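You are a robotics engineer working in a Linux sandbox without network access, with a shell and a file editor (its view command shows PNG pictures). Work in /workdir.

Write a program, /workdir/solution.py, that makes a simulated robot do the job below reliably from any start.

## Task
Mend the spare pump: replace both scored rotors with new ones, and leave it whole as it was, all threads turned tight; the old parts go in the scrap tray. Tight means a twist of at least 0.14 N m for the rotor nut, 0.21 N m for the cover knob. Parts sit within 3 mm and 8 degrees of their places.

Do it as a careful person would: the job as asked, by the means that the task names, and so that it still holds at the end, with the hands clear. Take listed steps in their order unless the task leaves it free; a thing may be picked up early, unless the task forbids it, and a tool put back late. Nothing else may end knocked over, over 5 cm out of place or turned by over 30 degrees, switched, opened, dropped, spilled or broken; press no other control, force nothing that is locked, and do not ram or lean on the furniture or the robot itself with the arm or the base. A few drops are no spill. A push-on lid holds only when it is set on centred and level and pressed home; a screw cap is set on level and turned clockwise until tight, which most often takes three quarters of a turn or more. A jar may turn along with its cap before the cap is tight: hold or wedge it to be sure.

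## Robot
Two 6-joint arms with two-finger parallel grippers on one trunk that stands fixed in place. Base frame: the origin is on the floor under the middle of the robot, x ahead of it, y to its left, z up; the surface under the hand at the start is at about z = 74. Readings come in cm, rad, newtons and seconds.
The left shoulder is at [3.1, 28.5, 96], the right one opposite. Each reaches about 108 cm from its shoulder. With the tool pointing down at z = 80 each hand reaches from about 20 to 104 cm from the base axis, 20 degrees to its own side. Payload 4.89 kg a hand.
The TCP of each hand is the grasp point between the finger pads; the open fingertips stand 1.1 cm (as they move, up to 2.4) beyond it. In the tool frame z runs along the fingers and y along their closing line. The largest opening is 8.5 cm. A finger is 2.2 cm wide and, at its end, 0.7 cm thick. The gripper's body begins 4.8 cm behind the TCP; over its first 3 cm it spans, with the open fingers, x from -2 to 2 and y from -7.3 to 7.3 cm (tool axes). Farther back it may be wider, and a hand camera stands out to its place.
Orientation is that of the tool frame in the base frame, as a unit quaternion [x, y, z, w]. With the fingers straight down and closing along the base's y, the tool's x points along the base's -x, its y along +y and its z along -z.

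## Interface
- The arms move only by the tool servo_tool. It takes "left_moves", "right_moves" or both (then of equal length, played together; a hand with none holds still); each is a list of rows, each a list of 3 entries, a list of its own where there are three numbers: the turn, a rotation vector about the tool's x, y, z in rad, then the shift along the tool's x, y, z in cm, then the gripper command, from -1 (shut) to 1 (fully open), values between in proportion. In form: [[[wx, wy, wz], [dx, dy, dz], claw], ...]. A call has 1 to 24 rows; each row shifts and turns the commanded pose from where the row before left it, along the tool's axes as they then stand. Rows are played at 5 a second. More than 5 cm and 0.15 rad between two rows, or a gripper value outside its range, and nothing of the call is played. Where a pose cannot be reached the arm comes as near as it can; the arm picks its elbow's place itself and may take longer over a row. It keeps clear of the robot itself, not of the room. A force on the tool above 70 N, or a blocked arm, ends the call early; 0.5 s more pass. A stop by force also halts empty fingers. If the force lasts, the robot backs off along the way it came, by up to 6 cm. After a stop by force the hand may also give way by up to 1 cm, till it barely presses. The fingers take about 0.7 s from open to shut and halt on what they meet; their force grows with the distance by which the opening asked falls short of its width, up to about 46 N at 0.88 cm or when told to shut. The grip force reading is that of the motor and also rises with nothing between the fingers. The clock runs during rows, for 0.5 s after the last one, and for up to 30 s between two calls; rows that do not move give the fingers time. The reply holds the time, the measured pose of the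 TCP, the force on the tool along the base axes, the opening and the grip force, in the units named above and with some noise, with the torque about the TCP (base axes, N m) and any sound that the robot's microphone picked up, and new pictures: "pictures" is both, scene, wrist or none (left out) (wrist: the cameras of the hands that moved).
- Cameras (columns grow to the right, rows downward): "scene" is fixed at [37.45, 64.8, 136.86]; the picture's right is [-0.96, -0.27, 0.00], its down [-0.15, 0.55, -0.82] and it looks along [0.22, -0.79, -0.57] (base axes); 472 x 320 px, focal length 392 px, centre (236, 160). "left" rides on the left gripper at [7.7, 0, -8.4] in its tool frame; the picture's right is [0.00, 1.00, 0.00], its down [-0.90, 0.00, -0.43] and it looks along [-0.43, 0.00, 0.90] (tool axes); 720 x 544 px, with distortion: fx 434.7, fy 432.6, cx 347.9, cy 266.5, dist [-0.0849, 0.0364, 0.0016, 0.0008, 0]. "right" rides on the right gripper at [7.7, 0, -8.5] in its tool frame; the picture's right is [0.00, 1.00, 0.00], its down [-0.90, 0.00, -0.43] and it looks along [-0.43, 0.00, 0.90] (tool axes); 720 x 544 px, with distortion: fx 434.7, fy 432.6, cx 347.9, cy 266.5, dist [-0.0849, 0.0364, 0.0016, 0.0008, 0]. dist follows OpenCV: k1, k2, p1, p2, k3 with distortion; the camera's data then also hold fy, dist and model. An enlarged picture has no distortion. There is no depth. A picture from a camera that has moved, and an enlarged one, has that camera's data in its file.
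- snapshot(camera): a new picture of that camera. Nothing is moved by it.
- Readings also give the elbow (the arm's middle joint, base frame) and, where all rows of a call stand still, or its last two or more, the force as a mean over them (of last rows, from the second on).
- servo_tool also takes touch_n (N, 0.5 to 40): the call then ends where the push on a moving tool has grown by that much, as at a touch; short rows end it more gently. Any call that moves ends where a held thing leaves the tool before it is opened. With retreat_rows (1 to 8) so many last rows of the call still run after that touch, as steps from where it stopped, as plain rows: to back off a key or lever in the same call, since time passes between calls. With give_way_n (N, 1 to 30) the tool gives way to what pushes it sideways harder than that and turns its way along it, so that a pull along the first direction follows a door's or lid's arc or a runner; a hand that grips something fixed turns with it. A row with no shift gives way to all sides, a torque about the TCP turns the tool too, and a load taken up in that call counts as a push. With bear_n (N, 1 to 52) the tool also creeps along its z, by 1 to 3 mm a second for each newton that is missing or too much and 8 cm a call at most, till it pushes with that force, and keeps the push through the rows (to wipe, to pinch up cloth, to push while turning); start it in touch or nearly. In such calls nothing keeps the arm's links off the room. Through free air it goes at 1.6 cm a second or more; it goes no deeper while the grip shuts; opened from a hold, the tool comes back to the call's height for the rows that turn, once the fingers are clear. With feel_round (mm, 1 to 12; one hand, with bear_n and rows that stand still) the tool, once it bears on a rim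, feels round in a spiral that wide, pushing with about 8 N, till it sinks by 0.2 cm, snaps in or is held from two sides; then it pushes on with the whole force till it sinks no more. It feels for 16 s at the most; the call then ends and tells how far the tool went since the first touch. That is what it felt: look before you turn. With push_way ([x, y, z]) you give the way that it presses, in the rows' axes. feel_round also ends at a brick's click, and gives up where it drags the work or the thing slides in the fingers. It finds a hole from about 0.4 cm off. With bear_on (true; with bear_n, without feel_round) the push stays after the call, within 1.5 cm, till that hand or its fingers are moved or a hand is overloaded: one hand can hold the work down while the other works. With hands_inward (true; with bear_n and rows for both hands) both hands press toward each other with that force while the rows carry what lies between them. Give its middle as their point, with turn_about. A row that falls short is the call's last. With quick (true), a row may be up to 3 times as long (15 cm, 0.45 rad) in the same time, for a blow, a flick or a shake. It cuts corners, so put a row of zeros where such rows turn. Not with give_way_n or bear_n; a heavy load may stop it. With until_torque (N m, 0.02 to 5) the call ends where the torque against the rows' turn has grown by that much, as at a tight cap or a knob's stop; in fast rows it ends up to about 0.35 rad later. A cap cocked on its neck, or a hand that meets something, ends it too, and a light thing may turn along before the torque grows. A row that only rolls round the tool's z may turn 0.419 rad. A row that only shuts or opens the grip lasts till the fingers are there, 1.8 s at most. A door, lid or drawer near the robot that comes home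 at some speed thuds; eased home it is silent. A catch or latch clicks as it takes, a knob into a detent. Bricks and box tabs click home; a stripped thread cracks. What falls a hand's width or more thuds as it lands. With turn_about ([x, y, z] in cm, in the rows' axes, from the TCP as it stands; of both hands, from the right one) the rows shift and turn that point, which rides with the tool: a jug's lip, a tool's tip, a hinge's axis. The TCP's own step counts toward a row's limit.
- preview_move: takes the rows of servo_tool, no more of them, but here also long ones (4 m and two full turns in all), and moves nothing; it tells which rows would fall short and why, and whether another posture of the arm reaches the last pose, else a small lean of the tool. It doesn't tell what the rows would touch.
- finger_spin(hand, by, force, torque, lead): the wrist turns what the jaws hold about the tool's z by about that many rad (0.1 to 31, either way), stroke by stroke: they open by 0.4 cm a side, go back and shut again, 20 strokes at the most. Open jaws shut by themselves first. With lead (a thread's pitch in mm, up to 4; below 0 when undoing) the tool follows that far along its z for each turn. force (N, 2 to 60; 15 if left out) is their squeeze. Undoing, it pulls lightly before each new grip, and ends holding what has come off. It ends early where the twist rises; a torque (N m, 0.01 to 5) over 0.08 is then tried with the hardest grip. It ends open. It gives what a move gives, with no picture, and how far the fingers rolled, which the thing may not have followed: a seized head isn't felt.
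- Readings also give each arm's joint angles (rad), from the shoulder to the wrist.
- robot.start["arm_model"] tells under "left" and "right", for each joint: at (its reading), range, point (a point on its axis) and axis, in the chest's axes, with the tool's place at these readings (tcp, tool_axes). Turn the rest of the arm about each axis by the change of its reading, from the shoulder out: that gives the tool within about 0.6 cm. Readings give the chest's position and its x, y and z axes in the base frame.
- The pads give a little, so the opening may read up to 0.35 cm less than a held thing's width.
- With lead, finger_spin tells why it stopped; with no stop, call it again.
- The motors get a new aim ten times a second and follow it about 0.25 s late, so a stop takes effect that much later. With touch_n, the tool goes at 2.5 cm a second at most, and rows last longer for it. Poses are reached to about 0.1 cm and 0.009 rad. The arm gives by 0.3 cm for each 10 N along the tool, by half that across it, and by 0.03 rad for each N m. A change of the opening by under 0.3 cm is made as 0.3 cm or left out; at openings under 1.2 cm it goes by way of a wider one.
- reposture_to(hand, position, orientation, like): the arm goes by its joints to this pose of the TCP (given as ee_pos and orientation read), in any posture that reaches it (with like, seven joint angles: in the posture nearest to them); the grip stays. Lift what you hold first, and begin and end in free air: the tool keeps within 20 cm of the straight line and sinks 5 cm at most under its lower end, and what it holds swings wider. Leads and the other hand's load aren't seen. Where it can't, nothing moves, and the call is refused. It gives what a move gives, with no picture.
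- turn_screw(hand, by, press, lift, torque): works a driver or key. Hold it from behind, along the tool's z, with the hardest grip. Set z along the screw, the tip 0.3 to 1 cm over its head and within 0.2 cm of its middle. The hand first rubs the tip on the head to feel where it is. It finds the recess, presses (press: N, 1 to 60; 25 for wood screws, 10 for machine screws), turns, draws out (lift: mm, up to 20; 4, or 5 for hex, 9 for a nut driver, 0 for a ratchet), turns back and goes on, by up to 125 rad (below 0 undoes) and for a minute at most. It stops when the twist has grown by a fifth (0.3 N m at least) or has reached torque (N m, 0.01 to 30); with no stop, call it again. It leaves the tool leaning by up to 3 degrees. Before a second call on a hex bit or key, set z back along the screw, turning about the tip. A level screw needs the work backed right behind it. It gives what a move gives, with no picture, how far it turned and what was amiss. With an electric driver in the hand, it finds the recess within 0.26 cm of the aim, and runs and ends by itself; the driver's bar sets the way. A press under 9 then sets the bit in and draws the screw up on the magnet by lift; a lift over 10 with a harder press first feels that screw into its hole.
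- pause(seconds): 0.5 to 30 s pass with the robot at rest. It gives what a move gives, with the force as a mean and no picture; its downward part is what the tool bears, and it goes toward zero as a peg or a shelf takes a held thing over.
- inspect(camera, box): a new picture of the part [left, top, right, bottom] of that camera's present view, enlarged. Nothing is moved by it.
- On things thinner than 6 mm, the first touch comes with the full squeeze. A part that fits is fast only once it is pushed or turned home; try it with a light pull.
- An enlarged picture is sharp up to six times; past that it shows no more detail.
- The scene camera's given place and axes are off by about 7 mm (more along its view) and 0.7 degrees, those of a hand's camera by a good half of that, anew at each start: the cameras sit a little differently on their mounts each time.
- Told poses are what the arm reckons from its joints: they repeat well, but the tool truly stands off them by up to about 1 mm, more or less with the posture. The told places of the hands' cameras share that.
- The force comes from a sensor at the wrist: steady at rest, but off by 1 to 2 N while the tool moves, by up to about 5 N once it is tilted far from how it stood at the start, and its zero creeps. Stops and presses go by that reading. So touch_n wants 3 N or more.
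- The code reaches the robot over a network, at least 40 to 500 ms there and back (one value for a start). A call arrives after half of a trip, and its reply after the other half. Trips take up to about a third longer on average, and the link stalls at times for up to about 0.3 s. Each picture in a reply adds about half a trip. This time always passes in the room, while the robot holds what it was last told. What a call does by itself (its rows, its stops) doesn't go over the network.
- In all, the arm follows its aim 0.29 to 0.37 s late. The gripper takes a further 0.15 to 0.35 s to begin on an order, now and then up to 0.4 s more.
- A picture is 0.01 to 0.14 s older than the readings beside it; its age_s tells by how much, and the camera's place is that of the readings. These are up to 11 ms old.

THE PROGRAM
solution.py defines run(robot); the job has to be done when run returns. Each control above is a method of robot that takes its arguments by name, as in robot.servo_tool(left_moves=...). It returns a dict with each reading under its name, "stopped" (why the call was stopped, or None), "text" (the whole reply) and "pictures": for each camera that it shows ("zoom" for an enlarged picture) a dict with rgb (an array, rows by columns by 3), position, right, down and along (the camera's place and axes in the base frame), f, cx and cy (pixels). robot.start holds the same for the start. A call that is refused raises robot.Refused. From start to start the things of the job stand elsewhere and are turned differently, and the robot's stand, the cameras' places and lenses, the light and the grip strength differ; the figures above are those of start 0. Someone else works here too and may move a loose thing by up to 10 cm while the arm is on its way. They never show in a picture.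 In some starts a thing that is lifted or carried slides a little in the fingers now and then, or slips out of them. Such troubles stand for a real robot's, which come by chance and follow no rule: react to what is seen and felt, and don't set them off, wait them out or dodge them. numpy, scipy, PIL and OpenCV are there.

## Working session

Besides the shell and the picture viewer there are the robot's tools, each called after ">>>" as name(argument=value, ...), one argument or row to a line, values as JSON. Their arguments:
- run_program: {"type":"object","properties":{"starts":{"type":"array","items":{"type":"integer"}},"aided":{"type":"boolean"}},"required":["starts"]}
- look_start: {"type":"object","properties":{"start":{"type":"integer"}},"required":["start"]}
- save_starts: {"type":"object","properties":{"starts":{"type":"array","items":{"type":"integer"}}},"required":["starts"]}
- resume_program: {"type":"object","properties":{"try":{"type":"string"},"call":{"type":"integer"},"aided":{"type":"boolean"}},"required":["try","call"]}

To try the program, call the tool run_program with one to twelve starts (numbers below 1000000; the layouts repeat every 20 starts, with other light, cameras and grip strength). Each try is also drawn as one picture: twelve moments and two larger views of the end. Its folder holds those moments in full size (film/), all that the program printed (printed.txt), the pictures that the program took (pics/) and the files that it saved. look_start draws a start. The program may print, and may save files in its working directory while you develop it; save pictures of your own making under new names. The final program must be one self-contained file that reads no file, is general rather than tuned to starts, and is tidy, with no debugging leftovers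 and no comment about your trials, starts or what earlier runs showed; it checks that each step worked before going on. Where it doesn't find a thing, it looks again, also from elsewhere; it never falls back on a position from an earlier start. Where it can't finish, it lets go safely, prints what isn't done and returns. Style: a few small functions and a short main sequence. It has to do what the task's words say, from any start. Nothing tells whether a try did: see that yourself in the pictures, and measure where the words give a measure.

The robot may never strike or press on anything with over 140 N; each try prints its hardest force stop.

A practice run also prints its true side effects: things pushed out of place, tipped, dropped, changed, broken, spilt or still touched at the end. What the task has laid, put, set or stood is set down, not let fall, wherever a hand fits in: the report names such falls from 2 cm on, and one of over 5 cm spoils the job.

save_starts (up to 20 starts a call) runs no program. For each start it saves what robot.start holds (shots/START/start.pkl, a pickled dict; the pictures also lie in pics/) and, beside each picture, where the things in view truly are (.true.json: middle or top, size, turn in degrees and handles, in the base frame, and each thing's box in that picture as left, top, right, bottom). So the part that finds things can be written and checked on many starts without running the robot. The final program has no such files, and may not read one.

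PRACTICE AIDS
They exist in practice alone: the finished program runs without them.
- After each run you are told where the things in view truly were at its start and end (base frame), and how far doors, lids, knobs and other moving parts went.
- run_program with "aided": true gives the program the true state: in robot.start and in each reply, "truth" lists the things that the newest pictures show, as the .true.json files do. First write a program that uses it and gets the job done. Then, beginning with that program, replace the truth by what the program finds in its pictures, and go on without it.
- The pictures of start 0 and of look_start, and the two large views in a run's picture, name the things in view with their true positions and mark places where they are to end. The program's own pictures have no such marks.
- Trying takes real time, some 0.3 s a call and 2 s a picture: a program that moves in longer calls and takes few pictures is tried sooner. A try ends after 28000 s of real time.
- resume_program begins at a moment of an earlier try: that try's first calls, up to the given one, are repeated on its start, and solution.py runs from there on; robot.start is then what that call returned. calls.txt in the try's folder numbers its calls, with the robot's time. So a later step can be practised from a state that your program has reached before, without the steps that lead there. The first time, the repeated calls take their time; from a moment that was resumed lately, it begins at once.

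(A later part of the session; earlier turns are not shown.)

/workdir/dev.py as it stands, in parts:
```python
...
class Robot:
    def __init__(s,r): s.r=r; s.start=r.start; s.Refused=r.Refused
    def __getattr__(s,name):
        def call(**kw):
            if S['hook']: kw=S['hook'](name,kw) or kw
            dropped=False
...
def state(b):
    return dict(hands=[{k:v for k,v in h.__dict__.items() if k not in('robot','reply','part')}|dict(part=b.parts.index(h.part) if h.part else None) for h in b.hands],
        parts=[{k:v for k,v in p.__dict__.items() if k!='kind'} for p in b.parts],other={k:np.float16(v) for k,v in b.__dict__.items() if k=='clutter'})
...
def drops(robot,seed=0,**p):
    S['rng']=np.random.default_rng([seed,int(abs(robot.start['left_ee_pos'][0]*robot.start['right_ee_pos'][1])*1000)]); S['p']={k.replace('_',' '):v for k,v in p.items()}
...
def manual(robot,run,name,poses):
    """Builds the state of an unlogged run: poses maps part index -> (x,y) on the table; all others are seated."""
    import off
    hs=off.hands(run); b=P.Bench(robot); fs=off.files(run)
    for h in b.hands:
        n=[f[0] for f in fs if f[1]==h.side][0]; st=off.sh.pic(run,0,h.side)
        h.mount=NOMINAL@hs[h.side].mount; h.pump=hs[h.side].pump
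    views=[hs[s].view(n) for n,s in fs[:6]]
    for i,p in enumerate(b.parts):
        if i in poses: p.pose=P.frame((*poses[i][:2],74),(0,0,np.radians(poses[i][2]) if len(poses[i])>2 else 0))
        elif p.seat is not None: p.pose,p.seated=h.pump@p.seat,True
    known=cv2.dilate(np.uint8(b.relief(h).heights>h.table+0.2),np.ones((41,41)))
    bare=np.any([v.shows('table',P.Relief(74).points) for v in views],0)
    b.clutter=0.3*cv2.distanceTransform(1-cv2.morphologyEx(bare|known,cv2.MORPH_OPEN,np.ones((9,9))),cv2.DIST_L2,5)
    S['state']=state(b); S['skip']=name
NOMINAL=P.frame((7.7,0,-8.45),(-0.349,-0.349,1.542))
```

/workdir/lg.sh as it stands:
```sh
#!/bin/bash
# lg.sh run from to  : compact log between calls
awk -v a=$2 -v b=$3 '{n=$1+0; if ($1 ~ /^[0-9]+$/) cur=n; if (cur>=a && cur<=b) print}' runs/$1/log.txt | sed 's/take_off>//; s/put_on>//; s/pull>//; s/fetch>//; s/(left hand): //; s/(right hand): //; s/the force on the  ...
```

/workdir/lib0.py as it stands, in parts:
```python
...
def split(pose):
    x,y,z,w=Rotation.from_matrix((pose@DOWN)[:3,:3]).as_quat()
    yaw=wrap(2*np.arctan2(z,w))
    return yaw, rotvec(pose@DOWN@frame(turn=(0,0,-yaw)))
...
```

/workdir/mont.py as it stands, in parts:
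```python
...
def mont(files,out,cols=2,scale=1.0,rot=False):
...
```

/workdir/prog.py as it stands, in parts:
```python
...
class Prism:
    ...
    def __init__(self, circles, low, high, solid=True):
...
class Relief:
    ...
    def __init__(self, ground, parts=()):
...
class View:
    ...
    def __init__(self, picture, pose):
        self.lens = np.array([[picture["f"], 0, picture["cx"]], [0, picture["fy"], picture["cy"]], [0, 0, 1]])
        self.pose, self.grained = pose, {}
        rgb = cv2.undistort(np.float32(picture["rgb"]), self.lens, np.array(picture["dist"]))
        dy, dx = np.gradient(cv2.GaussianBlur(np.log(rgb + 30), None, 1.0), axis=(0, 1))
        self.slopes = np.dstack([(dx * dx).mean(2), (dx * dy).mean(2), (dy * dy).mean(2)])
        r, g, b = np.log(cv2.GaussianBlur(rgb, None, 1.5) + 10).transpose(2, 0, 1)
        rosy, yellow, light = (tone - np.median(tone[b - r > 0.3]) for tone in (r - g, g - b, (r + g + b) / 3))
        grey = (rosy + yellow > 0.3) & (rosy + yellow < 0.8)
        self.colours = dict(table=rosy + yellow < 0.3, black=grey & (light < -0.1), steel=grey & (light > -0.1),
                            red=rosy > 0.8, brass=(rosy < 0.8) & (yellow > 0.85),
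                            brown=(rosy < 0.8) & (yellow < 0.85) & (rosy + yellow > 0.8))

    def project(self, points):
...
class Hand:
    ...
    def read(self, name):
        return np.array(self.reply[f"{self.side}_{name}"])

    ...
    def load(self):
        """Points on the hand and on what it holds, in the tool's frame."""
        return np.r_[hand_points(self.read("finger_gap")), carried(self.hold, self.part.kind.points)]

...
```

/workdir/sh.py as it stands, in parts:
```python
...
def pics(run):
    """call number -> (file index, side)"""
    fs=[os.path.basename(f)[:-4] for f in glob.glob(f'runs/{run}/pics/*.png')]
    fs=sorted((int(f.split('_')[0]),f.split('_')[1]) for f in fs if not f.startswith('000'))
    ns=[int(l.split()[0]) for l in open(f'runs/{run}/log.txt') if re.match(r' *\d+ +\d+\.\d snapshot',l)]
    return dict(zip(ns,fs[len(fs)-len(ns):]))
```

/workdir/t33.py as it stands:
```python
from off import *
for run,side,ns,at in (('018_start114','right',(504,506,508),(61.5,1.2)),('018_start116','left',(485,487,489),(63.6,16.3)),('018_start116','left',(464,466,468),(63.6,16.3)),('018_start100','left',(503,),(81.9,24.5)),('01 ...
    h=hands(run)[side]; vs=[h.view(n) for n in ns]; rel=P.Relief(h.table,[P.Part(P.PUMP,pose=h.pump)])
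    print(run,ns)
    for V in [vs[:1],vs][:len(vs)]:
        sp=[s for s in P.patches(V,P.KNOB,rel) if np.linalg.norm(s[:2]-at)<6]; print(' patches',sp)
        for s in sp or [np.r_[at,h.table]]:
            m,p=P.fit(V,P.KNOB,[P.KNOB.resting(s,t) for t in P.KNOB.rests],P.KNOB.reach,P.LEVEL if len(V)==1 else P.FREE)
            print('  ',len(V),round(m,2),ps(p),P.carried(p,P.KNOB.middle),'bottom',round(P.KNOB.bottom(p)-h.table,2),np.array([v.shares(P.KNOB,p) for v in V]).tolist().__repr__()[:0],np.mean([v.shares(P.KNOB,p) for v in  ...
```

View /workdir/v/a.png

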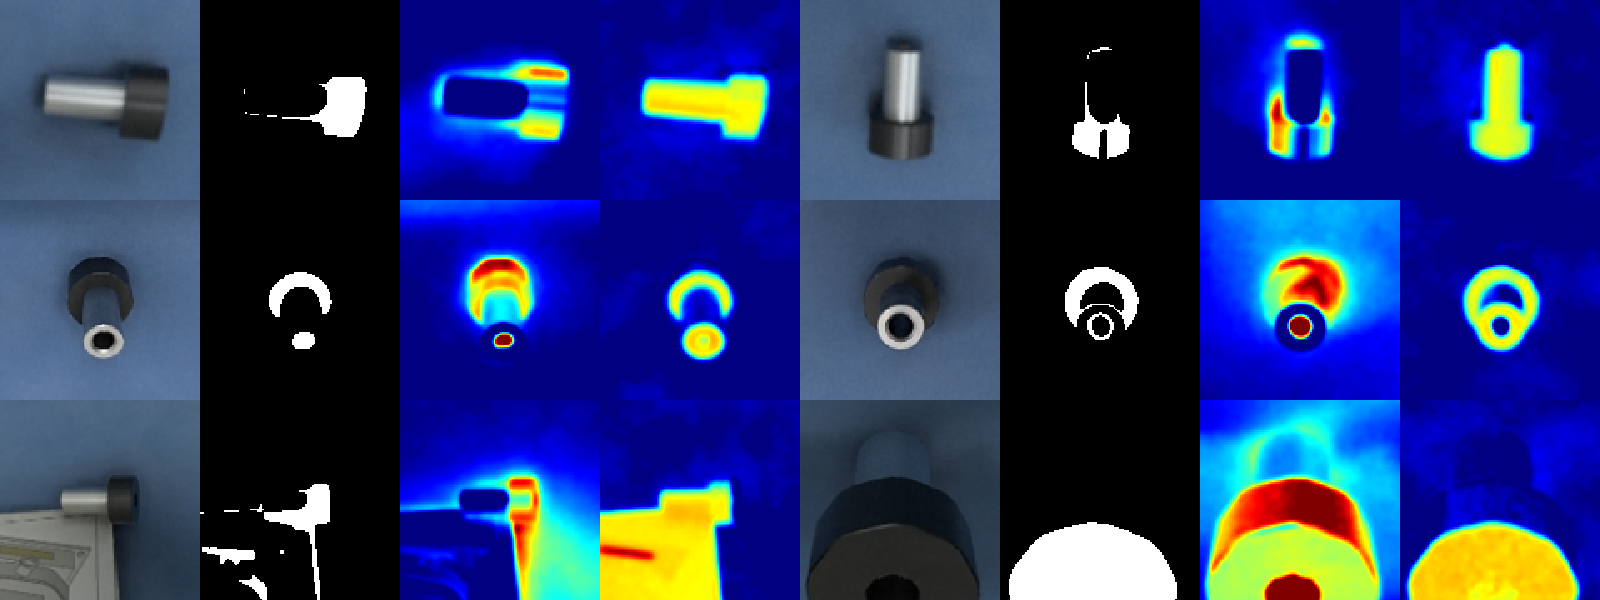

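```bash
cd /workdir && python - <<'E'
s=open('prog.py').read()
a='''        grey = (rosy + yellow > 0.3) & (rosy + yellow < 0.8)
        self.colours = dict(table=rosy + yellow < 0.3, black=grey & (light < -0.1), steel=grey & (light > -0.1),
                            red=rosy > 0.8, brass=(rosy < 0.8) & (yellow > 0.85),
                            brown=(rosy < 0.8) & (yellow < 0.85) & (rosy + yellow > 0.8))
'''
b='''        blue, warm = rosy + yellow < 0.3, rosy + yellow > 0.8
        self.colours = dict(table=blue, black=~warm & (light < np.where(blue, -0.7, -0.1)),
                            steel=~blue & ~warm & (light > -0.1), red=rosy > 0.8,
                            brass=(rosy < 0.8) & (yellow > 0.85), brown=warm & (rosy < 0.8) & (yellow < 0.85))
'''
assert a in s
open('prog.py','w').write(s.replace(a,b))
d=open('dev.py').read()
d=d.replace("def __init__(s,r): s.r=r; s.start=r.start; s.Refused=r.Refused","""def __init__(s,r):
        s.r=r; s.start=dict(r.start); s.Refused=r.Refused
        if len(s.start.get('pictures') or {})<3:
            z=pickle.load(open('/workdir/shots/0/start.pkl','rb')); s.start['pictures']=z['pictures']; s.start.setdefault('arm_model',z['arm_model'])""")
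d=d.replace("    import off\n","    import off; here=os.getcwd(); os.chdir('/workdir')\n").replace("    S['state']=state(b); S['skip']=name\n","    S['state']=state(b); S['skip']=name; os.chdir(here)\n")
open('dev.py','w').write(d)
E
python t33.py; sed -n '408,411p' runs/018_start116/calls.txt; sed -n '434,439p' runs/018_start100/calls.txt;  sed -n '445,449p' runs/018_start114/calls.txt
cat > solution.py <<'E'
import sys; sys.path.insert(0,'/workdir')
import dev, prog as P
def body(robot):
    x=robot.start['left_ee_pos']
    if robot.start['time_s']<1:
        return
    case=CASES[min(CASES,key=lambda t:abs(t-robot.start['time_s']))]
    dev.manual(robot,*case); P.run(robot)
CASES={T116:('018_start116','put_on 8',{0:(74.5,-33.2,-126),3:(77.7,-35.6),4:(71.6,-31.2),8:(54.6,14.5),9:(54.6,-13.4)}),
       T100:('018_start100','put_on 8',{0:(67.4,-28.2,-117),3:(71,-30),4:(64.2,-26.5),8:(71,8),9:(59.5,-13.6)}),
       T114:('018_start114','put_on 9',{0:(68.7,-20.1,-127),3:(65.8,-18),4:(71.9,-22.6),9:(64,-3)})}
def run(robot): dev.run(robot,body)
E
t(){ awk -v n=$2 '$1==n{print $2}' runs/018_start$1/calls.txt; }; sed -i "s/T116/$(t 116 409)/; s/T100/$(t 100 437)/; s/T114/$(t 114 447)/" solution.py; grep CASES= -A2 solution.py | cut -c1-40
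```

```text
018_start114 (504, 506, 508)
 patches [array([61.4 ,  2.6 , 73.89])]
   1 0.64 [61.46 -0.88 74.68] y89.2 t77.9 [61.49  1.32 75.15] bottom 0.0  [0.8  0.01]
 patches [array([60.8 ,  2.6 , 73.89]), array([62.  ,  2.6 , 73.89])]
   3 0.63 [61.47 -0.89 74.68] y89.1 t78.2 [61.51  1.31 75.14] bottom -0.0  [0.7  0.01]
   3 0.63 [61.47 -0.89 74.68] y90.9 t78.1 [61.51  1.31 75.14] bottom -0.01  [0.7  0.01]
018_start116 (485, 487, 489)
 patches [array([62.8 , 16.2 , 74.09])]
   1 0.72 [63.56 16.21 78.59] y4.0 t180.0 [63.56 16.21 76.34] bottom -0.0  [0.82 0.  ]
 patches []
   3 0.72 [63.57 16.23 78.57] y-5.8 t179.8 [63.56 16.24 76.32] bottom -0.03  [0.87 0.03]
018_start116 (464, 466, 468)
 patches [array([62.  , 16.  , 74.09])]
   1 0.76 [63.53 16.23 78.59] y1.2 t180.0 [63.53 16.23 76.34] bottom -0.0  [0.81 0.  ]
 patches []
   3 0.75 [63.57 16.25 78.52] y2.2 t179.4 [63.59 16.26 76.27] bottom -0.09  [0.84 0.  ]
018_start100 (503,)
 patches [array([81.6 , 25.4 , 73.93])]
   1 0.68 [82.06 22.23 74.71] y94.9 t77.9 [81.87 24.42 75.18] bottom -0.0  [0.85 0.13]
018_start100 (501,)
 patches [array([85.  , 20.6 , 73.93]), array([83.4 , 25.6 , 73.93])]
   1 0.4 [81.55 22.81 74.71] y-3.3 t77.9 [83.75 22.69 75.18] bottom -0.0  [0.06 0.16]
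   1 0.63 [82.06 22.24 74.71] y94.8 t77.9 [81.87 24.43 75.18] bottom -0.0  [0.9  0.18]
408 979.1 s servo_tool
409 981.3 s servo_tool
410 983.3 s servo_tool
411 983.4 s snapshot
434 1005.3 s servo_tool
435 1006.5 s servo_tool
436 1007.9 s servo_tool
437 1009.7 s servo_tool
438 1013.7 s servo_tool
439 1013.8 s snapshot
445 1101.1 s servo_tool
446 1102.8 s servo_tool
447 1106.8 s servo_tool
448 1110.4 s servo_tool
449 1110.6 s snapshot
CASES={981.3:('018_start116','put_on 8',
       1009.7:('018_start100','put_on 8'
       1106.8:('018_start114','put_on 9'
```

>>> resume_program(
  try="018_start116",
  call=409,
  aided=true,
)

```text
start 116: the program ran to its end; ended at 1294 s after 122 calls; force stops 0; side effects: none; picture: runs/019_start116/film.png
truly, at the start (base frame, cm): new rotor middle [66.3, 18.1, 75.8], turned 1.0 degrees; new rotor middle [55.8, 28.0, 75.8], turned 72.0 degrees; pump cover middle [66.5, 0.5, 83.3], turned -90.0 degrees; cover knob middle [66.5, 7.3, 84.5], turned -90.0 degrees; cover knob middle [66.5, -6.3, 84.5], turned -90.0 degrees; scrap tray top [74.5, -33.2, 74.4], turned -126.0 degrees; scrap tray middle [74.5, -33.2, 75.5], turned -126.0 degrees
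truly, at the end (base frame, cm): pump cover middle [66.5, 0.4, 83.3], turned -90.0 degrees; cover knob middle [66.5, 7.3, 84.5], turned 104.0 degrees; cover knob middle [66.5, -6.3, 84.5], turned -149.0 degrees; scored rotor middle [77.7, -35.6, 76.2], turned -105.0 degrees; scored rotor middle [71.6, -31.2, 76.2], turned -120.0 degrees; scrap tray top [74.5, -33.2, 74.4], turned -126.0 degrees; scrap tray middle [74.5, -33.2, 75.5], turned -126.0 degrees
[122 1294s] END cpu 11 mem 187
```

>>> resume_program(
  try="018_start100",
  call=437,
  aided=true,
)

```text
start 100: the program ran to its end; ended at 1290 s after 105 calls; force stops 0; side effects: none; picture: runs/020_start100/film.png
truly, at the start (base frame, cm): new rotor middle [49.4, 18.1, 75.8], turned -159.0 degrees; new rotor middle [68.9, 14.5, 75.8], turned -166.0 degrees; pump cover middle [71.5, 0.5, 83.3], turned -90.0 degrees; cover knob middle [71.5, 7.3, 84.5], turned -90.0 degrees; cover knob middle [71.5, -6.3, 84.5], turned -90.0 degrees; scrap tray top [67.4, -28.2, 74.4], turned -117.0 degrees; scrap tray middle [67.4, -28.2, 75.5], turned -117.0 degrees; pump leaflet middle [93.8, 5.0, 87.3], turned -85.0 degrees
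truly, at the end (base frame, cm): pump cover middle [71.5, 0.5, 83.3], turned -90.0 degrees; cover knob middle [71.5, 7.3, 84.5], turned -77.0 degrees; cover knob middle [71.5, -6.3, 84.5], turned -153.0 degrees; scored rotor middle [71.0, -30.0, 76.2], turned -90.0 degrees; scored rotor middle [64.2, -26.5, 76.2], turned -105.0 degrees; scrap tray top [67.4, -28.2, 74.4], turned -117.0 degrees; scrap tray middle [67.4, -28.2, 75.5], turned -117.0 degrees
[105 1290s] END cpu 19 mem 183
```

```bash
cd /workdir && grep -E "found|##" runs/019_start116/log.txt runs/020_start100/log.txt | cut -c1-170; cat > solution.py <<'E'
import sys; sys.path.insert(0,'/workdir')
import dev
def run(robot):
    dev.drops(robot,1,cover_knob=0.55,rotor_nut=0.55,cover=0.5,new_rotor=0.55,scored_rotor=0.5)
    dev.run(robot)
E
```

```text
runs/019_start116/log.txt:      found cover knob [63.6  16.37 78.61] y6.6 t179.5 | d[0.01 0.07 0.16] dy0 T180
runs/019_start116/log.txt:      found cover knob [54.11 12.9  75.49] y93.1 t89.2 | d[0.08 0.05 0.12] dy0 T90
runs/019_start116/log.txt:      found cover knob [53.98 14.87 74.09] y0.9 t0.0 | d[0.08 0.07 0.14] dy0 T0
runs/019_start116/log.txt:      found cover knob [ 54.58 -13.4   73.87] y-2.4 t0.0 | d[-0.02  0.   -0.08] dy0 T0
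runs/019_start116/log.txt:## [122 1294s] END
runs/020_start100/log.txt:      found cover knob [82.01 22.28 74.73] y-97.0 t78.5 | d[ 0.   -0.02 -0.12] dy0 T79
runs/020_start100/log.txt:      found cover knob [59.41 14.3  73.93] y-1.8 t0.0 | d[ 0.01  0.   -0.02] dy0 T0
runs/020_start100/log.txt:      found cover knob [ 59.48 -13.64  73.9 ] y-13.2 t0.0 | d[-0.02 -0.04 -0.05] dy0 T0
runs/020_start100/log.txt:## [105 1290s] END
```

>>> run_program(
  starts=[0,1,3,10,12,14,15,16,18,19,8,9],
  aided=true,
)

```text
start 0: the program ran to its end; ended at 1495 s after 633 calls; force stops 0; side effects: none; picture: runs/021_start0/film.png
truly, at the start (base frame, cm): new rotor middle [49.4, 18.1, 75.8], turned -159.0 degrees; new rotor middle [68.9, 14.5, 75.8], turned -166.0 degrees; pump cover middle [71.5, 0.5, 83.3], turned -90.0 degrees; cover knob middle [71.5, 7.3, 84.5], turned -90.0 degrees; cover knob middle [71.5, -6.3, 84.5], turned -90.0 degrees; scrap tray top [67.4, -28.2, 74.4], turned -117.0 degrees; scrap tray middle [67.4, -28.2, 75.5], turned -117.0 degrees
truly, at the end (base frame, cm): new rotor middle [71.5, -1.8, 81.1], turned -90.0 degrees; new rotor middle [71.5, 2.7, 81.1], turned -180.0 degrees; pump cover middle [71.7, 9.4, 80.9], turned -127.0 degrees; rotor nut middle [71.5, 2.7, 83.6], turned -150.0 degrees; rotor nut middle [71.5, -1.8, 83.6], turned -136.0 degrees; cover knob middle [59.4, 14.6, 76.2], turned 46.0 degrees; cover knob middle [59.3, -13.3, 76.2], turned 45.0 degrees; scored rotor middle [70.8, -30.0, 76.2], turned -90.0 degrees; scored rotor middle [64.2, -26.6, 76.2], turned -105.0 degrees; scrap tray top [67.4, -28.2, 74.4], turned -117.0 degrees; pump leaflet middle [94.5, 4.9, 87.3], turned -85.0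 degrees; scrap tray middle [67.4, -28.2, 75.5], turned -117.0 degrees
[137 337s] cover~ [209 553s] rotor nut~ [227 590s] rotor nut~ [266 668s] scored rotor~ [423 1039s] cover~ [440 1072s] cover~ [531 1255s] cover isn't to be seen. [542 1310s] cover isn't between the fingers. [633 1495s] cover isn't to be seen. [633 1495s] EXC in put_on 7 SystemExit() cpu 211 mem 295

start 1: the program ran to its end; ended at 990 s after 369 calls; force stops 0; side effects: none; picture: runs/021_start1/film.png
truly, at the start (base frame, cm): new rotor middle [58.8, 11.4, 75.8], turned 86.0 degrees; new rotor middle [79.7, 14.3, 75.8], turned -58.0 degrees; pump cover middle [76.5, -4.5, 83.3], turned -90.0 degrees; cover knob middle [76.5, 2.3, 84.5], turned -90.0 degrees; cover knob middle [76.5, -11.3, 84.5], turned -90.0 degrees; scrap tray top [66.5, -29.1, 74.4], turned -118.0 degrees; scrap tray middle [66.5, -29.1, 75.5], turned -118.0 degrees; pump leaflet middle [101.9, 5.2, 87.3], turned -91.0 degrees
truly, at the end (base frame, cm): new rotor middle [58.8, 11.4, 75.8], turned 86.0 degrees; new rotor middle [88.4, 26.8, 75.8], turned 63.0 degrees; pump cover middle [59.6, -6.4, 75.5], turned -90.0 degrees; rotor nut middle [50.4, -15.6, 74.6], turned 132.0 degrees; rotor nut middle [67.7, -11.6, 74.6], turned -3.0 degrees; cover knob middle [65.8, 8.8, 76.2], turned 46.0 degrees; cover knob middle [58.7, -18.7, 75.2], turned 101.0 degrees; scored rotor middle [70.0, -31.0, 76.2], turned -90.0 degrees; scored rotor middle [63.3, -27.5, 76.2], turned -105.0 degrees; scrap tray top [66.5, -29.1, 74.4], turned -118.0 degrees; scrap tray middle [66.5, -29.1, 75.5], turned -118.0 degrees
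[116 265s] cover knob~ [168 401s] rotor nut~ [224 532s] rotor nut~ [288 638s] new rotor~ [300 692s] Mishap: something is in the way of the fingers at the new rotor. [311 741s] Mishap: something is in the way of the fingers at the new rotor. [322 789s] Mishap: something is in the way of the fingers at the new rotor. [333 838s] Mishap: something is in the way of the fingers at the new rotor. [344 886s] Mishap: something is in the way of the fingers at the new rotor. [355 935s] Mishap: something is in the way of the fingers at the new rotor. [366 983s] Mishap: something is in the way of the fingers at the new rotor. [369 990s] Not done: put on (new rotor) [369 990s] Not done: put on (new rotor) [369 990s] Not done: put on (rotor nut) [369 990s] Not done: put on (rotor nut) [369 990s] Not done: put on (cover) [369 990s] Not done: put on (cover knob) [369 990s] Not done: put on (cover knob) [369 990s] END cpu 1160 mem 292

start 3: the program ran to its end; ended at 1560 s after 652 calls; force stops 0; side effects: none; picture: runs/021_start3/film.png
truly, at the start (base frame, cm): new rotor middle [87.6, -3.3, 75.8], turned 34.0 degrees; new rotor middle [65.1, -8.3, 75.8], turned -18.0 degrees; pump cover middle [76.5, 0.5, 83.3], turned -90.0 degrees; cover knob middle [76.5, 7.3, 84.5], turned -90.0 degrees; cover knob middle [76.5, -6.3, 84.5], turned -90.0 degrees; scrap tray top [80.7, -26.6, 74.4], turned -105.0 degrees
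truly, at the end (base frame, cm): new rotor middle [76.5, -1.8, 81.1], turned -90.0 degrees; new rotor middle [76.5, 2.8, 81.1], turned 0.0 degrees; pump cover middle [59.0, 6.4, 75.5], turned -134.0 degrees; rotor nut middle [76.5, 2.7, 83.6], turned 64.0 degrees; rotor nut middle [76.5, -1.8, 83.6], turned -156.0 degrees; cover knob middle [64.4, 14.4, 76.2], turned 46.0 degrees; cover knob middle [64.3, -16.2, 76.2], turned 46.0 degrees; scored rotor middle [84.6, -27.7, 75.9], turned -83.0 degrees; scored rotor middle [77.2, -25.7, 76.2], turned -105.0 degrees; scrap tray top [80.7, -26.6, 74.4], turned -105.0 degrees; scrap tray middle [80.7, -26.6, 75.5], turned -105.0 degrees
[144 351s] cover~ [227 604s] rotor nut~ [245 639s] scored rotor~ [262 669s] scored rotor~ [353 872s] new rotor~ [398 984s] new rotor~ [434 1056s] rotor nut~ [447 1080s] rotor nut~ [551 1347s] fingers missed the cover. [565 1376s] fingers missed the cover. [579 1406s] fingers missed the cover. [593 1434s] fingers missed the cover. [607 1463s] fingers missed the cover. [621 1493s] fingers missed the cover. [635 1522s] fingers missed the cover. [649 1552s] fingers missed the cover. [652 1560s] Not done: put on (cover) [652 1560s] Not done: put on (cover knob) [652 1560s] Not done: put on (cover knob) [652 1560s] END cpu 214 mem 293

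start 10: the program ran to its end; ended at 1097 s after 428 calls; force stops 0; side effects: none; picture: runs/021_start10/film.png
truly, at the start (base frame, cm): new rotor middle [92.9, -11.1, 75.8], turned -85.0 degrees; new rotor middle [77.4, 18.3, 75.8], turned -111.0 degrees; pump cover middle [81.5, -4.5, 83.3], turned -90.0 degrees; cover knob middle [81.5, 2.3, 84.5], turned -90.0 degrees; cover knob middle [81.5, -11.3, 84.5], turned -90.0 degrees; scrap tray top [79.8, -29.9, 74.4], turned -93.0 degrees; scrap tray middle [79.8, -29.9, 75.5], turned -93.0 degrees
truly, at the end (base frame, cm): 
[139 318s] Mishap: something is in the way of the fingers at the cover. [150 340s] Mishap: something is in the way of the fingers at the cover. [228 549s] rotor nut~ [248 584s] scored rotor~ [305 679s] new rotor~ [338 766s] new rotor~ [355 795s] new rotor~ [367 844s] new rotor isn't between the fingers. [379 893s] new rotor isn't between the fingers. [390 943s] Mishap: something is in the way of the fingers at the new rotor. [402 992s] new rotor isn't between the fingers. [414 1041s] new rotor isn't between the fingers. [425 1092s] Mishap: something is in the way of the fingers at the new rotor. [428 1097s] Not done: put on (new rotor) [428 1097s] Not done: put on (rotor nut) [428 1097s] Not done: put on (rotor nut) [428 1097s] Not done: put on (cover) [428 1097s] Not done: put on (cover knob) [428 1097s] Not done: put on (cover knob) [428 1097s] END cpu 1300 mem 282

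start 12: the program ran to its end; ended at 552 s after 219 calls; force stops 0; side effects: none; picture: runs/021_start12/film.png
truly, at the start (base frame, cm): new rotor middle [82.4, 16.8, 75.8], turned 159.0 degrees; new rotor middle [56.3, -9.2, 75.8], turned 67.0 degrees; pump cover middle [71.5, -4.5, 83.3], turned -90.0 degrees; cover knob middle [71.5, 2.3, 84.5], turned -90.0 degrees; cover knob middle [71.5, -11.3, 84.5], turned -90.0 degrees; scrap tray top [61.4, -37.4, 74.4], turned -109.0 degrees; scrap tray middle [61.4, -37.4, 75.5], turned -109.0 degrees
truly, at the end (base frame, cm): new rotor middle [82.4, 16.8, 75.8], turned 159.0 degrees; new rotor middle [56.2, -9.2, 75.8], turned 67.0 degrees; pump cover middle [61.2, -12.2, 77.2], turned -99.0 degrees; rotor nut middle [70.7, -4.4, 82.8], turned 124.0 degrees; rotor nut middle [71.5, -6.8, 83.6], turned -90.0 degrees; cover knob middle [59.6, 9.5, 76.2], turned 46.0 degrees; cover knob middle [50.6, -29.7, 75.2], turned -81.0 degrees; scored rotor middle [71.5, -2.3, 81.1], turned 0.0 degrees; scored rotor middle [71.5, -6.8, 81.1], turned -90.0 degrees; scrap tray top [61.4, -37.4, 74.4], turned -109.0 degrees; scrap tray middle [61.4, -37.4, 75.5], turned -109.0 degrees
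[176 460s] right arm was stopped: out of reach. [183 476s] right arm was stopped: out of reach. [190 490s] right arm was stopped: out of reach. [197 505s] right arm was stopped: out of reach. [204 520s] right arm was stopped: out of reach. [211 535s] right arm was stopped: out of reach. [218 549s] right arm was stopped: out of reach. [219 552s] Not done: take off (rotor nut) [219 552s] Not done: take off (rotor nut) [219 552s] Not done: note shafts  [219 552s] Not done: scrap (scored rotor) [219 552s] Not done: scrap (scored rotor) [219 552s] Not done: put on (new rotor) [219 552s] Not done: put on (new rotor) [219 552s] Not done: put on (rotor nut) [219 552s] Not done: put on (rotor nut) [219 552s] Not done: put on (cover) [219 552s] Not done: put on (cover knob) [219 552s] Not done: put on (cover knob) [219 552s] END cpu 75 mem 288

start 14: the program ran to its end; ended at 1485 s after 579 calls; force stops 0; side effects: none; picture: runs/021_start14/film.png
truly, at the start (base frame, cm): new rotor middle [66.3, 0.7, 75.8], turned 172.0 degrees; new rotor middle [82.6, 23.4, 75.8], turned 51.0 degrees; pump cover middle [81.5, 0.5, 83.3], turned -90.0 degrees; cover knob middle [81.5, 7.3, 84.5], turned -90.0 degrees; cover knob middle [81.5, -6.3, 84.5], turned -90.0 degrees; scrap tray top [68.7, -20.1, 74.4], turned -127.0 degrees; scrap tray middle [68.7, -20.1, 75.5], turned -127.0 degrees
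truly, at the end (base frame, cm): pump cover middle [81.6, 0.4, 83.3], turned -90.0 degrees; cover knob middle [81.5, 7.3, 84.5], turned -159.0 degrees; cover knob middle [81.5, -6.3, 84.5], turned -78.0 degrees; scored rotor middle [65.5, -18.3, 76.2], turned 31.0 degrees; scored rotor middle [71.5, -23.3, 75.9], turned -115.0 degrees; scrap tray top [68.2, -20.8, 74.4], turned -128.0 degrees; scrap tray middle [68.2, -20.8, 75.5], turned -128.0 degrees
[117 291s] cover knob~ [136 330s] cover~ [258 631s] scored rotor~ [328 789s] new rotor~ [342 845s] fingers missed the new rotor. [533 1355s] cover knob~ [579 1485s] END cpu 354 mem 286

start 15: the program ran to its end; ended at 1564 s after 675 calls; force stops 0; side effects: none; picture: runs/021_start15/film.png
truly, at the start (base frame, cm): new rotor middle [72.0, 2.4, 75.8], turned 92.0 degrees; new rotor middle [75.8, 19.9, 75.8], turned -29.0 degrees; pump cover middle [81.5, 0.5, 83.3], turned -90.0 degrees; cover knob middle [81.5, 7.3, 84.5], turned -90.0 degrees; cover knob middle [81.5, -6.3, 84.5], turned -90.0 degrees; scrap tray top [79.1, -36.3, 74.4], turned -97.0 degrees; scrap tray middle [79.1, -36.3, 75.5], turned -97.0 degrees
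truly, at the end (base frame, cm): pump cover middle [81.5, 0.4, 83.3], turned -90.0 degrees; cover knob middle [81.5, 7.3, 84.5], turned 14.0 degrees; scored rotor middle [82.9, -36.7, 76.2], turned -74.0 degrees; scored rotor middle [75.5, -35.9, 76.2], turned -120.0 degrees; scrap tray top [79.1, -36.3, 74.4], turned -97.0 degrees; scrap tray middle [79.1, -36.3, 75.5], turned -97.0 degrees
[113 277s] cover knob~ [133 322s] cover~ [163 417s] rotor nut~ [225 566s] rotor nut~ [241 597s] scored rotor~ [299 704s] new rotor~ [351 800s] rotor nut~ [366 828s] rotor nut~ [422 969s] rotor nut~ [437 997s] rotor nut~ [445 1012s] rotor nut isn't between the fingers. [523 1190s] cover knob~ [675 1564s] END cpu 57 mem 293

start 16: the program ran to its end; ended at 1193 s after 515 calls; force stops 0; side effects: none; picture: runs/021_start16/film.png
truly, at the start (base frame, cm): new rotor middle [66.3, 18.1, 75.8], turned 1.0 degrees; new rotor middle [55.8, 28.0, 75.8], turned 72.0 degrees; pump cover middle [66.5, 0.5, 83.3], turned -90.0 degrees; cover knob middle [66.5, 7.3, 84.5], turned -90.0 degrees; cover knob middle [66.5, -6.3, 84.5], turned -90.0 degrees; scrap tray top [74.5, -33.2, 74.4], turned -126.0 degrees; scrap tray middle [74.5, -33.2, 75.5], turned -126.0 degrees; pump leaflet middle [89.2, 3.0, 87.3], turned -81.0 degrees
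truly, at the end (base frame, cm): new rotor middle [66.5, -1.8, 81.1], turned -90.0 degrees; new rotor middle [66.5, 2.7, 81.1], turned 0.0 degrees; pump cover middle [56.1, 4.0, 75.8], turned -110.0 degrees; rotor nut middle [66.5, 2.7, 83.6], turned -129.0 degrees; rotor nut middle [66.5, -1.8, 83.6], turned 11.0 degrees; cover knob middle [54.4, 14.4, 76.2], turned 46.0 degrees; cover knob middle [54.5, -13.5, 76.2], turned 46.0 degrees; scored rotor middle [71.5, -31.2, 76.2], turned 32.0 degrees; scored rotor middle [77.6, -35.7, 76.2], turned -126.0 degrees; scrap tray top [74.5, -33.2, 74.4], turned -126.0 degrees; scrap tray middle [74.5, -33.2, 75.5], turned -126.0 degrees
[132 316s] cover~ [231 583s] scored rotor~ [264 640s] scored rotor~ [287 694s] scored rotor~ [415 960s] rotor nut~ [463 1087s] Mishap: something is in the way of the fingers at the cover. [470 1101s] Mishap: something is in the way of the fingers at the cover. [477 1115s] Mishap: something is in the way of the fingers at the cover. [484 1129s] Mishap: something is in the way of the fingers at the cover. [491 1143s] Mishap: something is in the way of the fingers at the cover. [498 1157s] Mishap: something is in the way of the fingers at the cover. [505 1172s] Mishap: something is in the way of the fingers at the cover. [512 1186s] Mishap: something is in the way of the fingers at the cover. [515 1193s] Not done: put on (cover) [515 1193s] Not done: put on (cover knob) [515 1193s] Not done: put on (cover knob) [515 1193s] END cpu 56 mem 295

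start 18: the program ran to its end; ended at 743 s after 297 calls; force stops 0; side effects: none; picture: runs/021_start18/film.png
truly, at the start (base frame, cm): new rotor middle [84.4, 22.8, 75.8], turned 61.0 degrees; new rotor middle [73.7, 26.2, 75.8], turned 54.0 degrees; pump cover middle [81.5, 0.5, 83.3], turned -90.0 degrees; cover knob middle [81.5, 7.3, 84.5], turned -90.0 degrees; cover knob middle [81.5, -6.3, 84.5], turned -90.0 degrees; scrap tray top [72.3, -29.5, 74.4], turned -70.0 degrees; scrap tray middle [72.3, -29.5, 75.5], turned -70.0 degrees
truly, at the end (base frame, cm): new rotor middle [84.4, 22.8, 75.8], turned 61.0 degrees; new rotor middle [73.7, 26.2, 75.8], turned 54.0 degrees; pump cover middle [58.3, 12.8, 75.5], turned -75.0 degrees; rotor nut middle [68.8, 7.1, 74.6], turned 66.0 degrees; rotor nut middle [79.3, -2.1, 80.4], turned 87.0 degrees; cover knob middle [69.4, 14.6, 76.2], turned 46.0 degrees; cover knob middle [69.4, -13.5, 76.2], turned 46.0 degrees; scored rotor middle [81.5, 2.7, 81.1], turned 0.0 degrees; scored rotor middle [81.5, -1.8, 81.1], turned -90.0 degrees; scrap tray top [72.3, -29.5, 74.4], turned -70.0 degrees; scrap tray middle [72.3, -29.5, 75.5], turned -70.0 degrees
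[217 572s] rotor nut~ [228 598s] Mishap: something is in the way of the fingers at the rotor nut. [239 621s] Mishap: something is in the way of the fingers at the rotor nut. [250 643s] Mishap: something is in the way of the fingers at the rotor nut. [261 666s] Mishap: something is in the way of the fingers at the rotor nut. [272 689s] Mishap: something is in the way of the fingers at the rotor nut. [283 712s] Mishap: something is in the way of the fingers at the rotor nut. [294 736s] Mishap: something is in the way of the fingers at the rotor nut. [297 743s] Not done: take off (rotor nut) [297 743s] Not done: note shafts  [297 743s] Not done: scrap (scored rotor) [297 743s] Not done: scrap (scored rotor) [297 743s] Not done: put on (new rotor) [297 743s] Not done: put on (new rotor) [297 743s] Not done: put on (rotor nut) [297 743s] Not done: put on (rotor nut) [297 743s] Not done: put on (cover) [297 743s] Not done: put on (cover knob) [297 743s] Not done: put on (cover knob) [297 743s] END cpu 38 mem 284

start 19: the program ran to its end; ended at 1814 s after 809 calls; force stops 0; side effects: none; picture: runs/021_start19/film.png
truly, at the start (base frame, cm): new rotor middle [73.1, 21.5, 75.8], turned -46.0 degrees; new rotor middle [68.2, 6.5, 75.8], turned 4.0 degrees; pump cover middle [81.5, 0.5, 83.3], turned -90.0 degrees; cover knob middle [81.5, 7.3, 84.5], turned -90.0 degrees; cover knob middle [81.5, -6.3, 84.5], turned -90.0 degrees; scrap tray top [72.9, -28.9, 74.4], turned -103.0 degrees; scrap tray middle [72.9, -28.9, 75.5], turned -103.0 degrees
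truly, at the end (base frame, cm): pump cover middle [81.5, 0.6, 83.3], turned -90.0 degrees; cover knob middle [81.5, 7.3, 84.5], turned -41.0 degrees; cover knob middle [81.5, -6.3, 84.5], turned 16.0 degrees; scored rotor middle [76.7, -29.8, 76.2], turned -75.0 degrees; scored rotor middle [69.2, -28.1, 75.9], turned 87.0 degrees; scrap tray top [72.9, -28.9, 74.4], turned -103.0 degrees; scrap tray middle [72.9, -28.9, 75.5], turned -103.0 degrees
[114 277s] cover knob~ [206 521s] rotor nut~ [247 593s] scored rotor~ [292 698s] new rotor~ [306 722s] new rotor~ [317 740s] new rotor~ [397 895s] rotor nut~ [455 1035s] rotor nut~ [479 1076s] rotor nut's thread didn't catch. [483 1083s] rotor nut~ [687 1548s] cover knob~ [723 1621s] cover knob~ [809 1814s] END cpu 180 mem 293

start 8: the program ran to its end; ended at 761 s after 316 calls; force stops 0; side effects: rotor nut a on the floor; picture: runs/021_start8/film.png
truly, at the start (base frame, cm): new rotor middle [63.4, 10.1, 75.8], turned -119.0 degrees; new rotor middle [73.8, 11.6, 75.8], turned -108.0 degrees; pump cover middle [71.5, -4.5, 83.3], turned -90.0 degrees; cover knob middle [71.5, 2.3, 84.5], turned -90.0 degrees; cover knob middle [71.5, -11.3, 84.5], turned -90.0 degrees; scrap tray top [58.5, -32.8, 74.4], turned -69.0 degrees; scrap tray middle [58.5, -32.8, 75.5], turned -69.0 degrees
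truly, at the end (base frame, cm): new rotor middle [63.4, 10.1, 75.8], turned -119.0 degrees; new rotor middle [73.8, 11.6, 75.8], turned -108.0 degrees; pump cover middle [48.2, -16.6, 75.5], turned -105.0 degrees; rotor nut middle [71.5, -6.7, 83.6], turned -90.0 degrees; cover knob middle [53.2, 10.7, 76.2], turned 56.0 degrees; cover knob middle [59.4, -18.4, 76.2], turned 46.0 degrees; scored rotor middle [71.5, -2.3, 81.1], turned 0.0 degrees; scored rotor middle [71.5, -6.8, 81.1], turned -90.0 degrees; scrap tray top [58.5, -32.8, 74.4], turned -69.0 degrees; pump leaflet middle [95.6, -7.3, 87.3], turned -92.0 degrees; scrap tray middle [58.5, -32.8, 75.5], turned -69.0 degrees
[166 451s] rotor nut~ [242 605s] rotor nut isn't to be seen. [316 760s] rotor nut isn't to be seen. [316 760s] EXC in take_off 5 SystemExit() cpu 75 mem 293

start 9: the program ran to its end; ended at 1445 s after 648 calls; force stops 0; side effects: none; picture: runs/021_start9/film.png
truly, at the start (base frame, cm): new rotor middle [78.3, 16.7, 75.8], turned -149.0 degrees; new rotor middle [84.6, 30.1, 75.8], turned 143.0 degrees; pump cover middle [71.5, 0.5, 83.3], turned -90.0 degrees; cover knob middle [71.5, 7.3, 84.5], turned -90.0 degrees; cover knob middle [71.5, -6.3, 84.5], turned -90.0 degrees; scrap tray top [59.6, -29.6, 74.4], turned -56.0 degrees; scrap tray middle [59.6, -29.6, 75.5], turned -56.0 degrees; pump leaflet middle [95.0, -4.1, 87.3], turned -87.0 degrees
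truly, at the end (base frame, cm): pump cover middle [71.6, 0.4, 83.3], turned -90.0 degrees; cover knob middle [71.5, 7.3, 84.5], turned -157.0 degrees; cover knob middle [71.5, -6.3, 84.5], turned -150.0 degrees; scored rotor middle [55.6, -35.1, 76.2], turned -44.0 degrees; scored rotor middle [63.0, -27.7, 75.9], turned -66.0 degrees; scrap tray top [59.7, -33.6, 74.4], turned -66.0 degrees; scrap tray middle [59.7, -33.6, 75.5], turned -66.0 degrees
[112 266s] cover knob~ [128 298s] cover~ [248 575s] scored rotor~ [371 832s] rotor nut~ [412 900s] rotor nut~ [503 1097s] cover knob~ [524 1141s] cover knob~ [648 1445s] END cpu 62 mem 293
```

```bash
cd /workdir && cat > at.py <<'E'
"""at.py out run:call ... : montage of the pictures taken at or after these calls"""
import sys,sh,mont,cv2
ims=[]
for a in sys.argv[2:]:
    run,n=a.split(':'); run=run if '_' in run else sys.argv[1]+'_start'+run; M=sh.pics(run); n=min(k for k in M if k>=int(n)); i,side=M[n]
    m=cv2.imread(f'runs/{run}/pics/{i:03d}_{side}.png')[::-1,::-1].copy(); m=cv2.resize(m,None,fx=0.55,fy=0.55,interpolation=cv2.INTER_AREA)
    cv2.putText(m,f'{run[4:]} {n}',(4,14),0,0.5,(0,255,255),1,cv2.LINE_AA); ims.append(m)
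mont.mont(ims,'v/a.png',3)
E
python at.py 021 0:441 0:448 3:540 16:455 12:150 12:172 1:290 10:356 18:218
```

```text
(no output)
```

View /workdir/v/a.png

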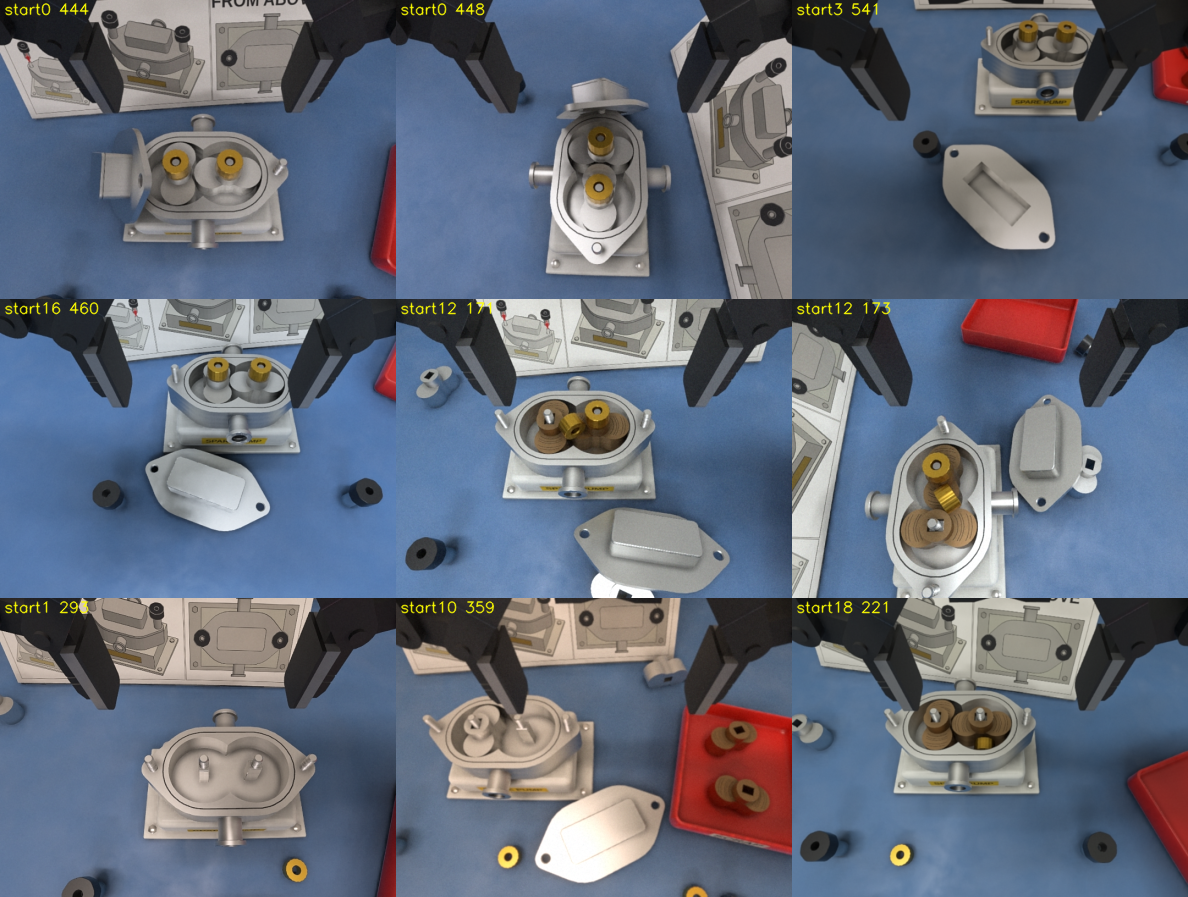

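```bash
cd /workdir && f(){ ./lg.sh 021_start$1 $2 $3 150 | grep -vE "snapshot|look>fly|let_go" | awk '!($1~/^fit1/ && $0~/ 0\.[0-4][0-9] c/)'; }; echo 16; f 16 458 464; echo 12; f 12 169 178; echo 1;  f 1 291 300 | sort -u | head -24
```

```text
16
458 1076.0 r use>fly>go x11 [ 52.08 -36.03 104.02] y0.3 t0.2 e[ 0.08 -0.03 0.02] F[ 0.1 -0.7 1.1] Tz0.01 g3.68 w-0.17 
 fit1 cover 0.58 c[0.98 0.09] [56.23 3.96 74.03] y69.4 t0.0 | d[ 0.13 -0.04 -0.3 ] dy-1 T3
 found cover [56.23 3.96 74.03] y69.4 t0.0 | d[ 0.13 -0.04 -0.3 ] dy-1 T3
461 1083.0 l grip>fly>go x7 [56.18 3.95 93.52] y54.3 t0.0 e[-0.06 -0.01 -0.01] F[0. 0.4 0. ] Tz-0.03 g5.31 w1.38 
462 1084.6 l grip>lower>go x4 [56.18 3.91 82.33] y54.3 t0.0 e[-0.05 -0.05 -0.02] F[-0.4 0.8 0.8] Tz0.0 g5.31 w1.38 
463 1087.0 l pick>grip>lower x11 [56.17 3.92 79.36] y54.2 t0.3 e[-0.06 -0.05 2.02] F[-1.7 1.9 2.5] Tz-0.01 g5.31 w1.38 {'touch_n': 8} 9 TOUCH
## [463 1087s] Mishap: something is in the way of the fingers at the cover.
12
 fit1 rotor nut 0.51 c[0.77 0.48] [77.5 -6.41 75.13] y36.6 t90.0 | d[ 6.52 0.78 -8.47] dy0 T0
 fit1 rotor nut 0.58 c[0.78 0.1 ] [70.54 -6.81 84.27] y1.5 t0.0 | d[-0.96 -0.01 1.32] dy0 T0
 fit1 rotor nut 0.63 c[0.9 0.17] [72.25 -6.7 81.77] y-3.7 t0.0 | d[ 0.75 0.1 -1.18] dy0 T0
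 fit3 rotor nut 0.50 c[0.12 0.13] [67.74 -5.74 87.03] y179.9 t88.3 | d[-4.41 1.06 3.45] dy0 T0
 fit3 rotor nut 0.43 c[0.85 0.19] [71.42 -4.79 82.09] y126.8 t75.0 | d[ 0.35 0.12 -0.54] dy0 T90
 fit3 rotor nut 0.38 c[0.08 0.15] [71.36 -2.2 81.72] y10.7 t11.4 | d[ 0.55 2.26 -0.44] dy0 T90
 fit3 rotor nut 0.48 c[0.12 0.13] [67.75 -5.77 87.04] y10.9 t88.8 | d[-4.4 1.04 3.46] dy0 T0
 fit3 rotor nut 0.62 c[0.91 0.15] [70.21 -4.69 82.75] y30.3 t87.4 | d[ 0.04 0.08 -0.02] dy0 T90
 found rotor nut [70.21 -4.69 82.75] y30.3 t87.4 | d[ 0.04 0.08 -0.02] dy0 T90
176 460.3 r grip>fly>go x11 [71.1 -4.04 93.6 ] y35.1 t31.4 e[-0.39 -0.25 0.06] F[ 0.4 1. -0.5] Tz0.02 g3.66 w-0.19 ['right hand out of reach, approach
## [176 460s] Mishap: the right arm was stopped: out of reach.
 fit1 rotor nut 0.63 c[0.87 0.1 ] [72. -6.87 81.77] y4.1 t0.0 | d[ 0.5 -0.07 -1.18] dy0 T0
 fit1 rotor nut 0.61 c[0.71 0.06] [70.82 -6.59 84.27] y8.6 t0.0 | d[-0.68 0.21 1.32] dy0 T0
 fit1 rotor nut 0.51 c[0.89 0.18] [72.24 -5.02 80.43] y124.8 t90.0 | d[ 1.17 -0.09 -2.37] dy0 T90
1
 fit1 new rotor 0.59 c[0.12 0.02] [91.47 10.76 75.55] y124.8 t90.0 | d[ 2.04 -14.57 -0.25] dy-28 T0
 fit3 new rotor 0.34 c[0.78 0.6 ] [74. -0.07 78.88] y154.0 t95.7 | d[ 13.94 -10.2 2.9 ] dy-22 T0
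 fit3 new rotor 0.34 c[0.82 0.76] [74.21 -9.52 81.47] y48.0 t94.2 | d[ 16.63 -19.6 5.53] dy52 T0
 fit3 new rotor 0.34 c[0.91 0.82] [74.33 0.62 81.67] y-50.2 t87.3 | d[ 16.68 -12.16 5.95] dy-46 T0
 fit3 new rotor 0.34 c[0.91 0.82] [74.37 0.65 81.69] y-50.7 t87.3 | d[ 16.7 -12.15 5.97] dy-47 T0
 fit3 new rotor 0.35 c[0.85 0.89] [75.85 -6.96 77.13] y-176.9 t84.1 | d[ 15.26 -18.46 1.52] dy7 T0
 fit3 new rotor 0.35 c[0.9 0.7] [77.45 4.57 74.92] y-87.7 t88.3 | d[18.71 -8.63 -0.83] dy-84 T0
 fit3 new rotor 0.35 c[0.9 0.7] [77.53 4.57 74.85] y-88.7 t88.6 | d[18.77 -8.63 -0.91] dy-85 T0
 fit3 new rotor 0.35 c[0.95 0.68] [92.51 -5.13 74.71] y-3.3 t73.6 | d[ 5.84 -32.06 -0.58] dy24 T0
 fit3 new rotor 0.35 c[0.95 0.68] [92.57 -5.07 74.65] y-3.5 t73.6 | d[ 5.89 -32. -0.64] dy24 T0
 fit3 new rotor 0.36 c[0.89 0.69] [77.29 4.56 75.13] y92.1 t88.7 | d[18.53 -8.64 -0.63] dy-84 T0
 fit3 new rotor 0.36 c[0.99 0.82] [94.08 -0.15 77.39] y79.9 t94.4 | d[ 5.99 -25.18 1.45] dy-73 T0
 fit3 new rotor 0.37 c[0.73 0.53] [79.79 -2.7 86.61] y169.9 t101.5 | d[ 19.23 -14.14 10.45] dy-6 T0
 fit3 new rotor 0.38 c[0.51 0.51] [83.02 -2.38 80.27] y176.3 t98.8 | d[ 22.44 -13.68 4.19] dy0 T0
 fit3 new rotor 0.41 c[0.62 0.54] [70.3 -2.44 80.36] y-2.6 t98.7 | d[ 13.27 -13.93 4.29] dy1 T0
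 fit3 new rotor 0.41 c[0.94 0.85] [79.9 -2.94 83.21] y168.9 t99.9 | d[ 19.32 -14.38 7.1 ] dy-7 T0
 fit3 new rotor 0.41 c[0.94 0.86] [79.94 -2.86 83.09] y167.8 t100.3 | d[ 19.38 -14.37 6.96] dy-8 T0
 fit3 new rotor 0.41 c[0.96 0.88] [80.27 -4.97 81.2 ] y-4.7 t99.8 | d[ 19.7 -16.38 5.09] dy-1 T0
 fit3 new rotor 0.42 c[0.62 0.55] [70.38 -2.01 80.71] y-5.2 t97.9 | d[ 13.36 -13.54 4.67] dy-1 T0
 fit3 new rotor 0.42 c[0.93 0.85] [79.9 -2.88 83.24] y167.1 t99.6 | d[ 19.32 -14.34 7.14] dy-9 T0
 fit3 new rotor 0.44 c[0.81 0.64] [ 79.09 -10.33 81.72] y61.9 t121.8 | d[ 19.19 -20.67 4.97] dy66 T0
 fit3 new rotor 0.57 c[0.95 0.65] [93.05 -3.02 73.47] y176.7 t58.3 | d[ 6.18 -29.87 -1.39] dy24 T0
 found new rotor [93.05 -3.02 75.38] y176.7 t58.3 | d[ 6.18 -29.87 0.52] dy24 T0
## [300 692s] Mishap: something is in the way of the fingers at the new rotor.
```

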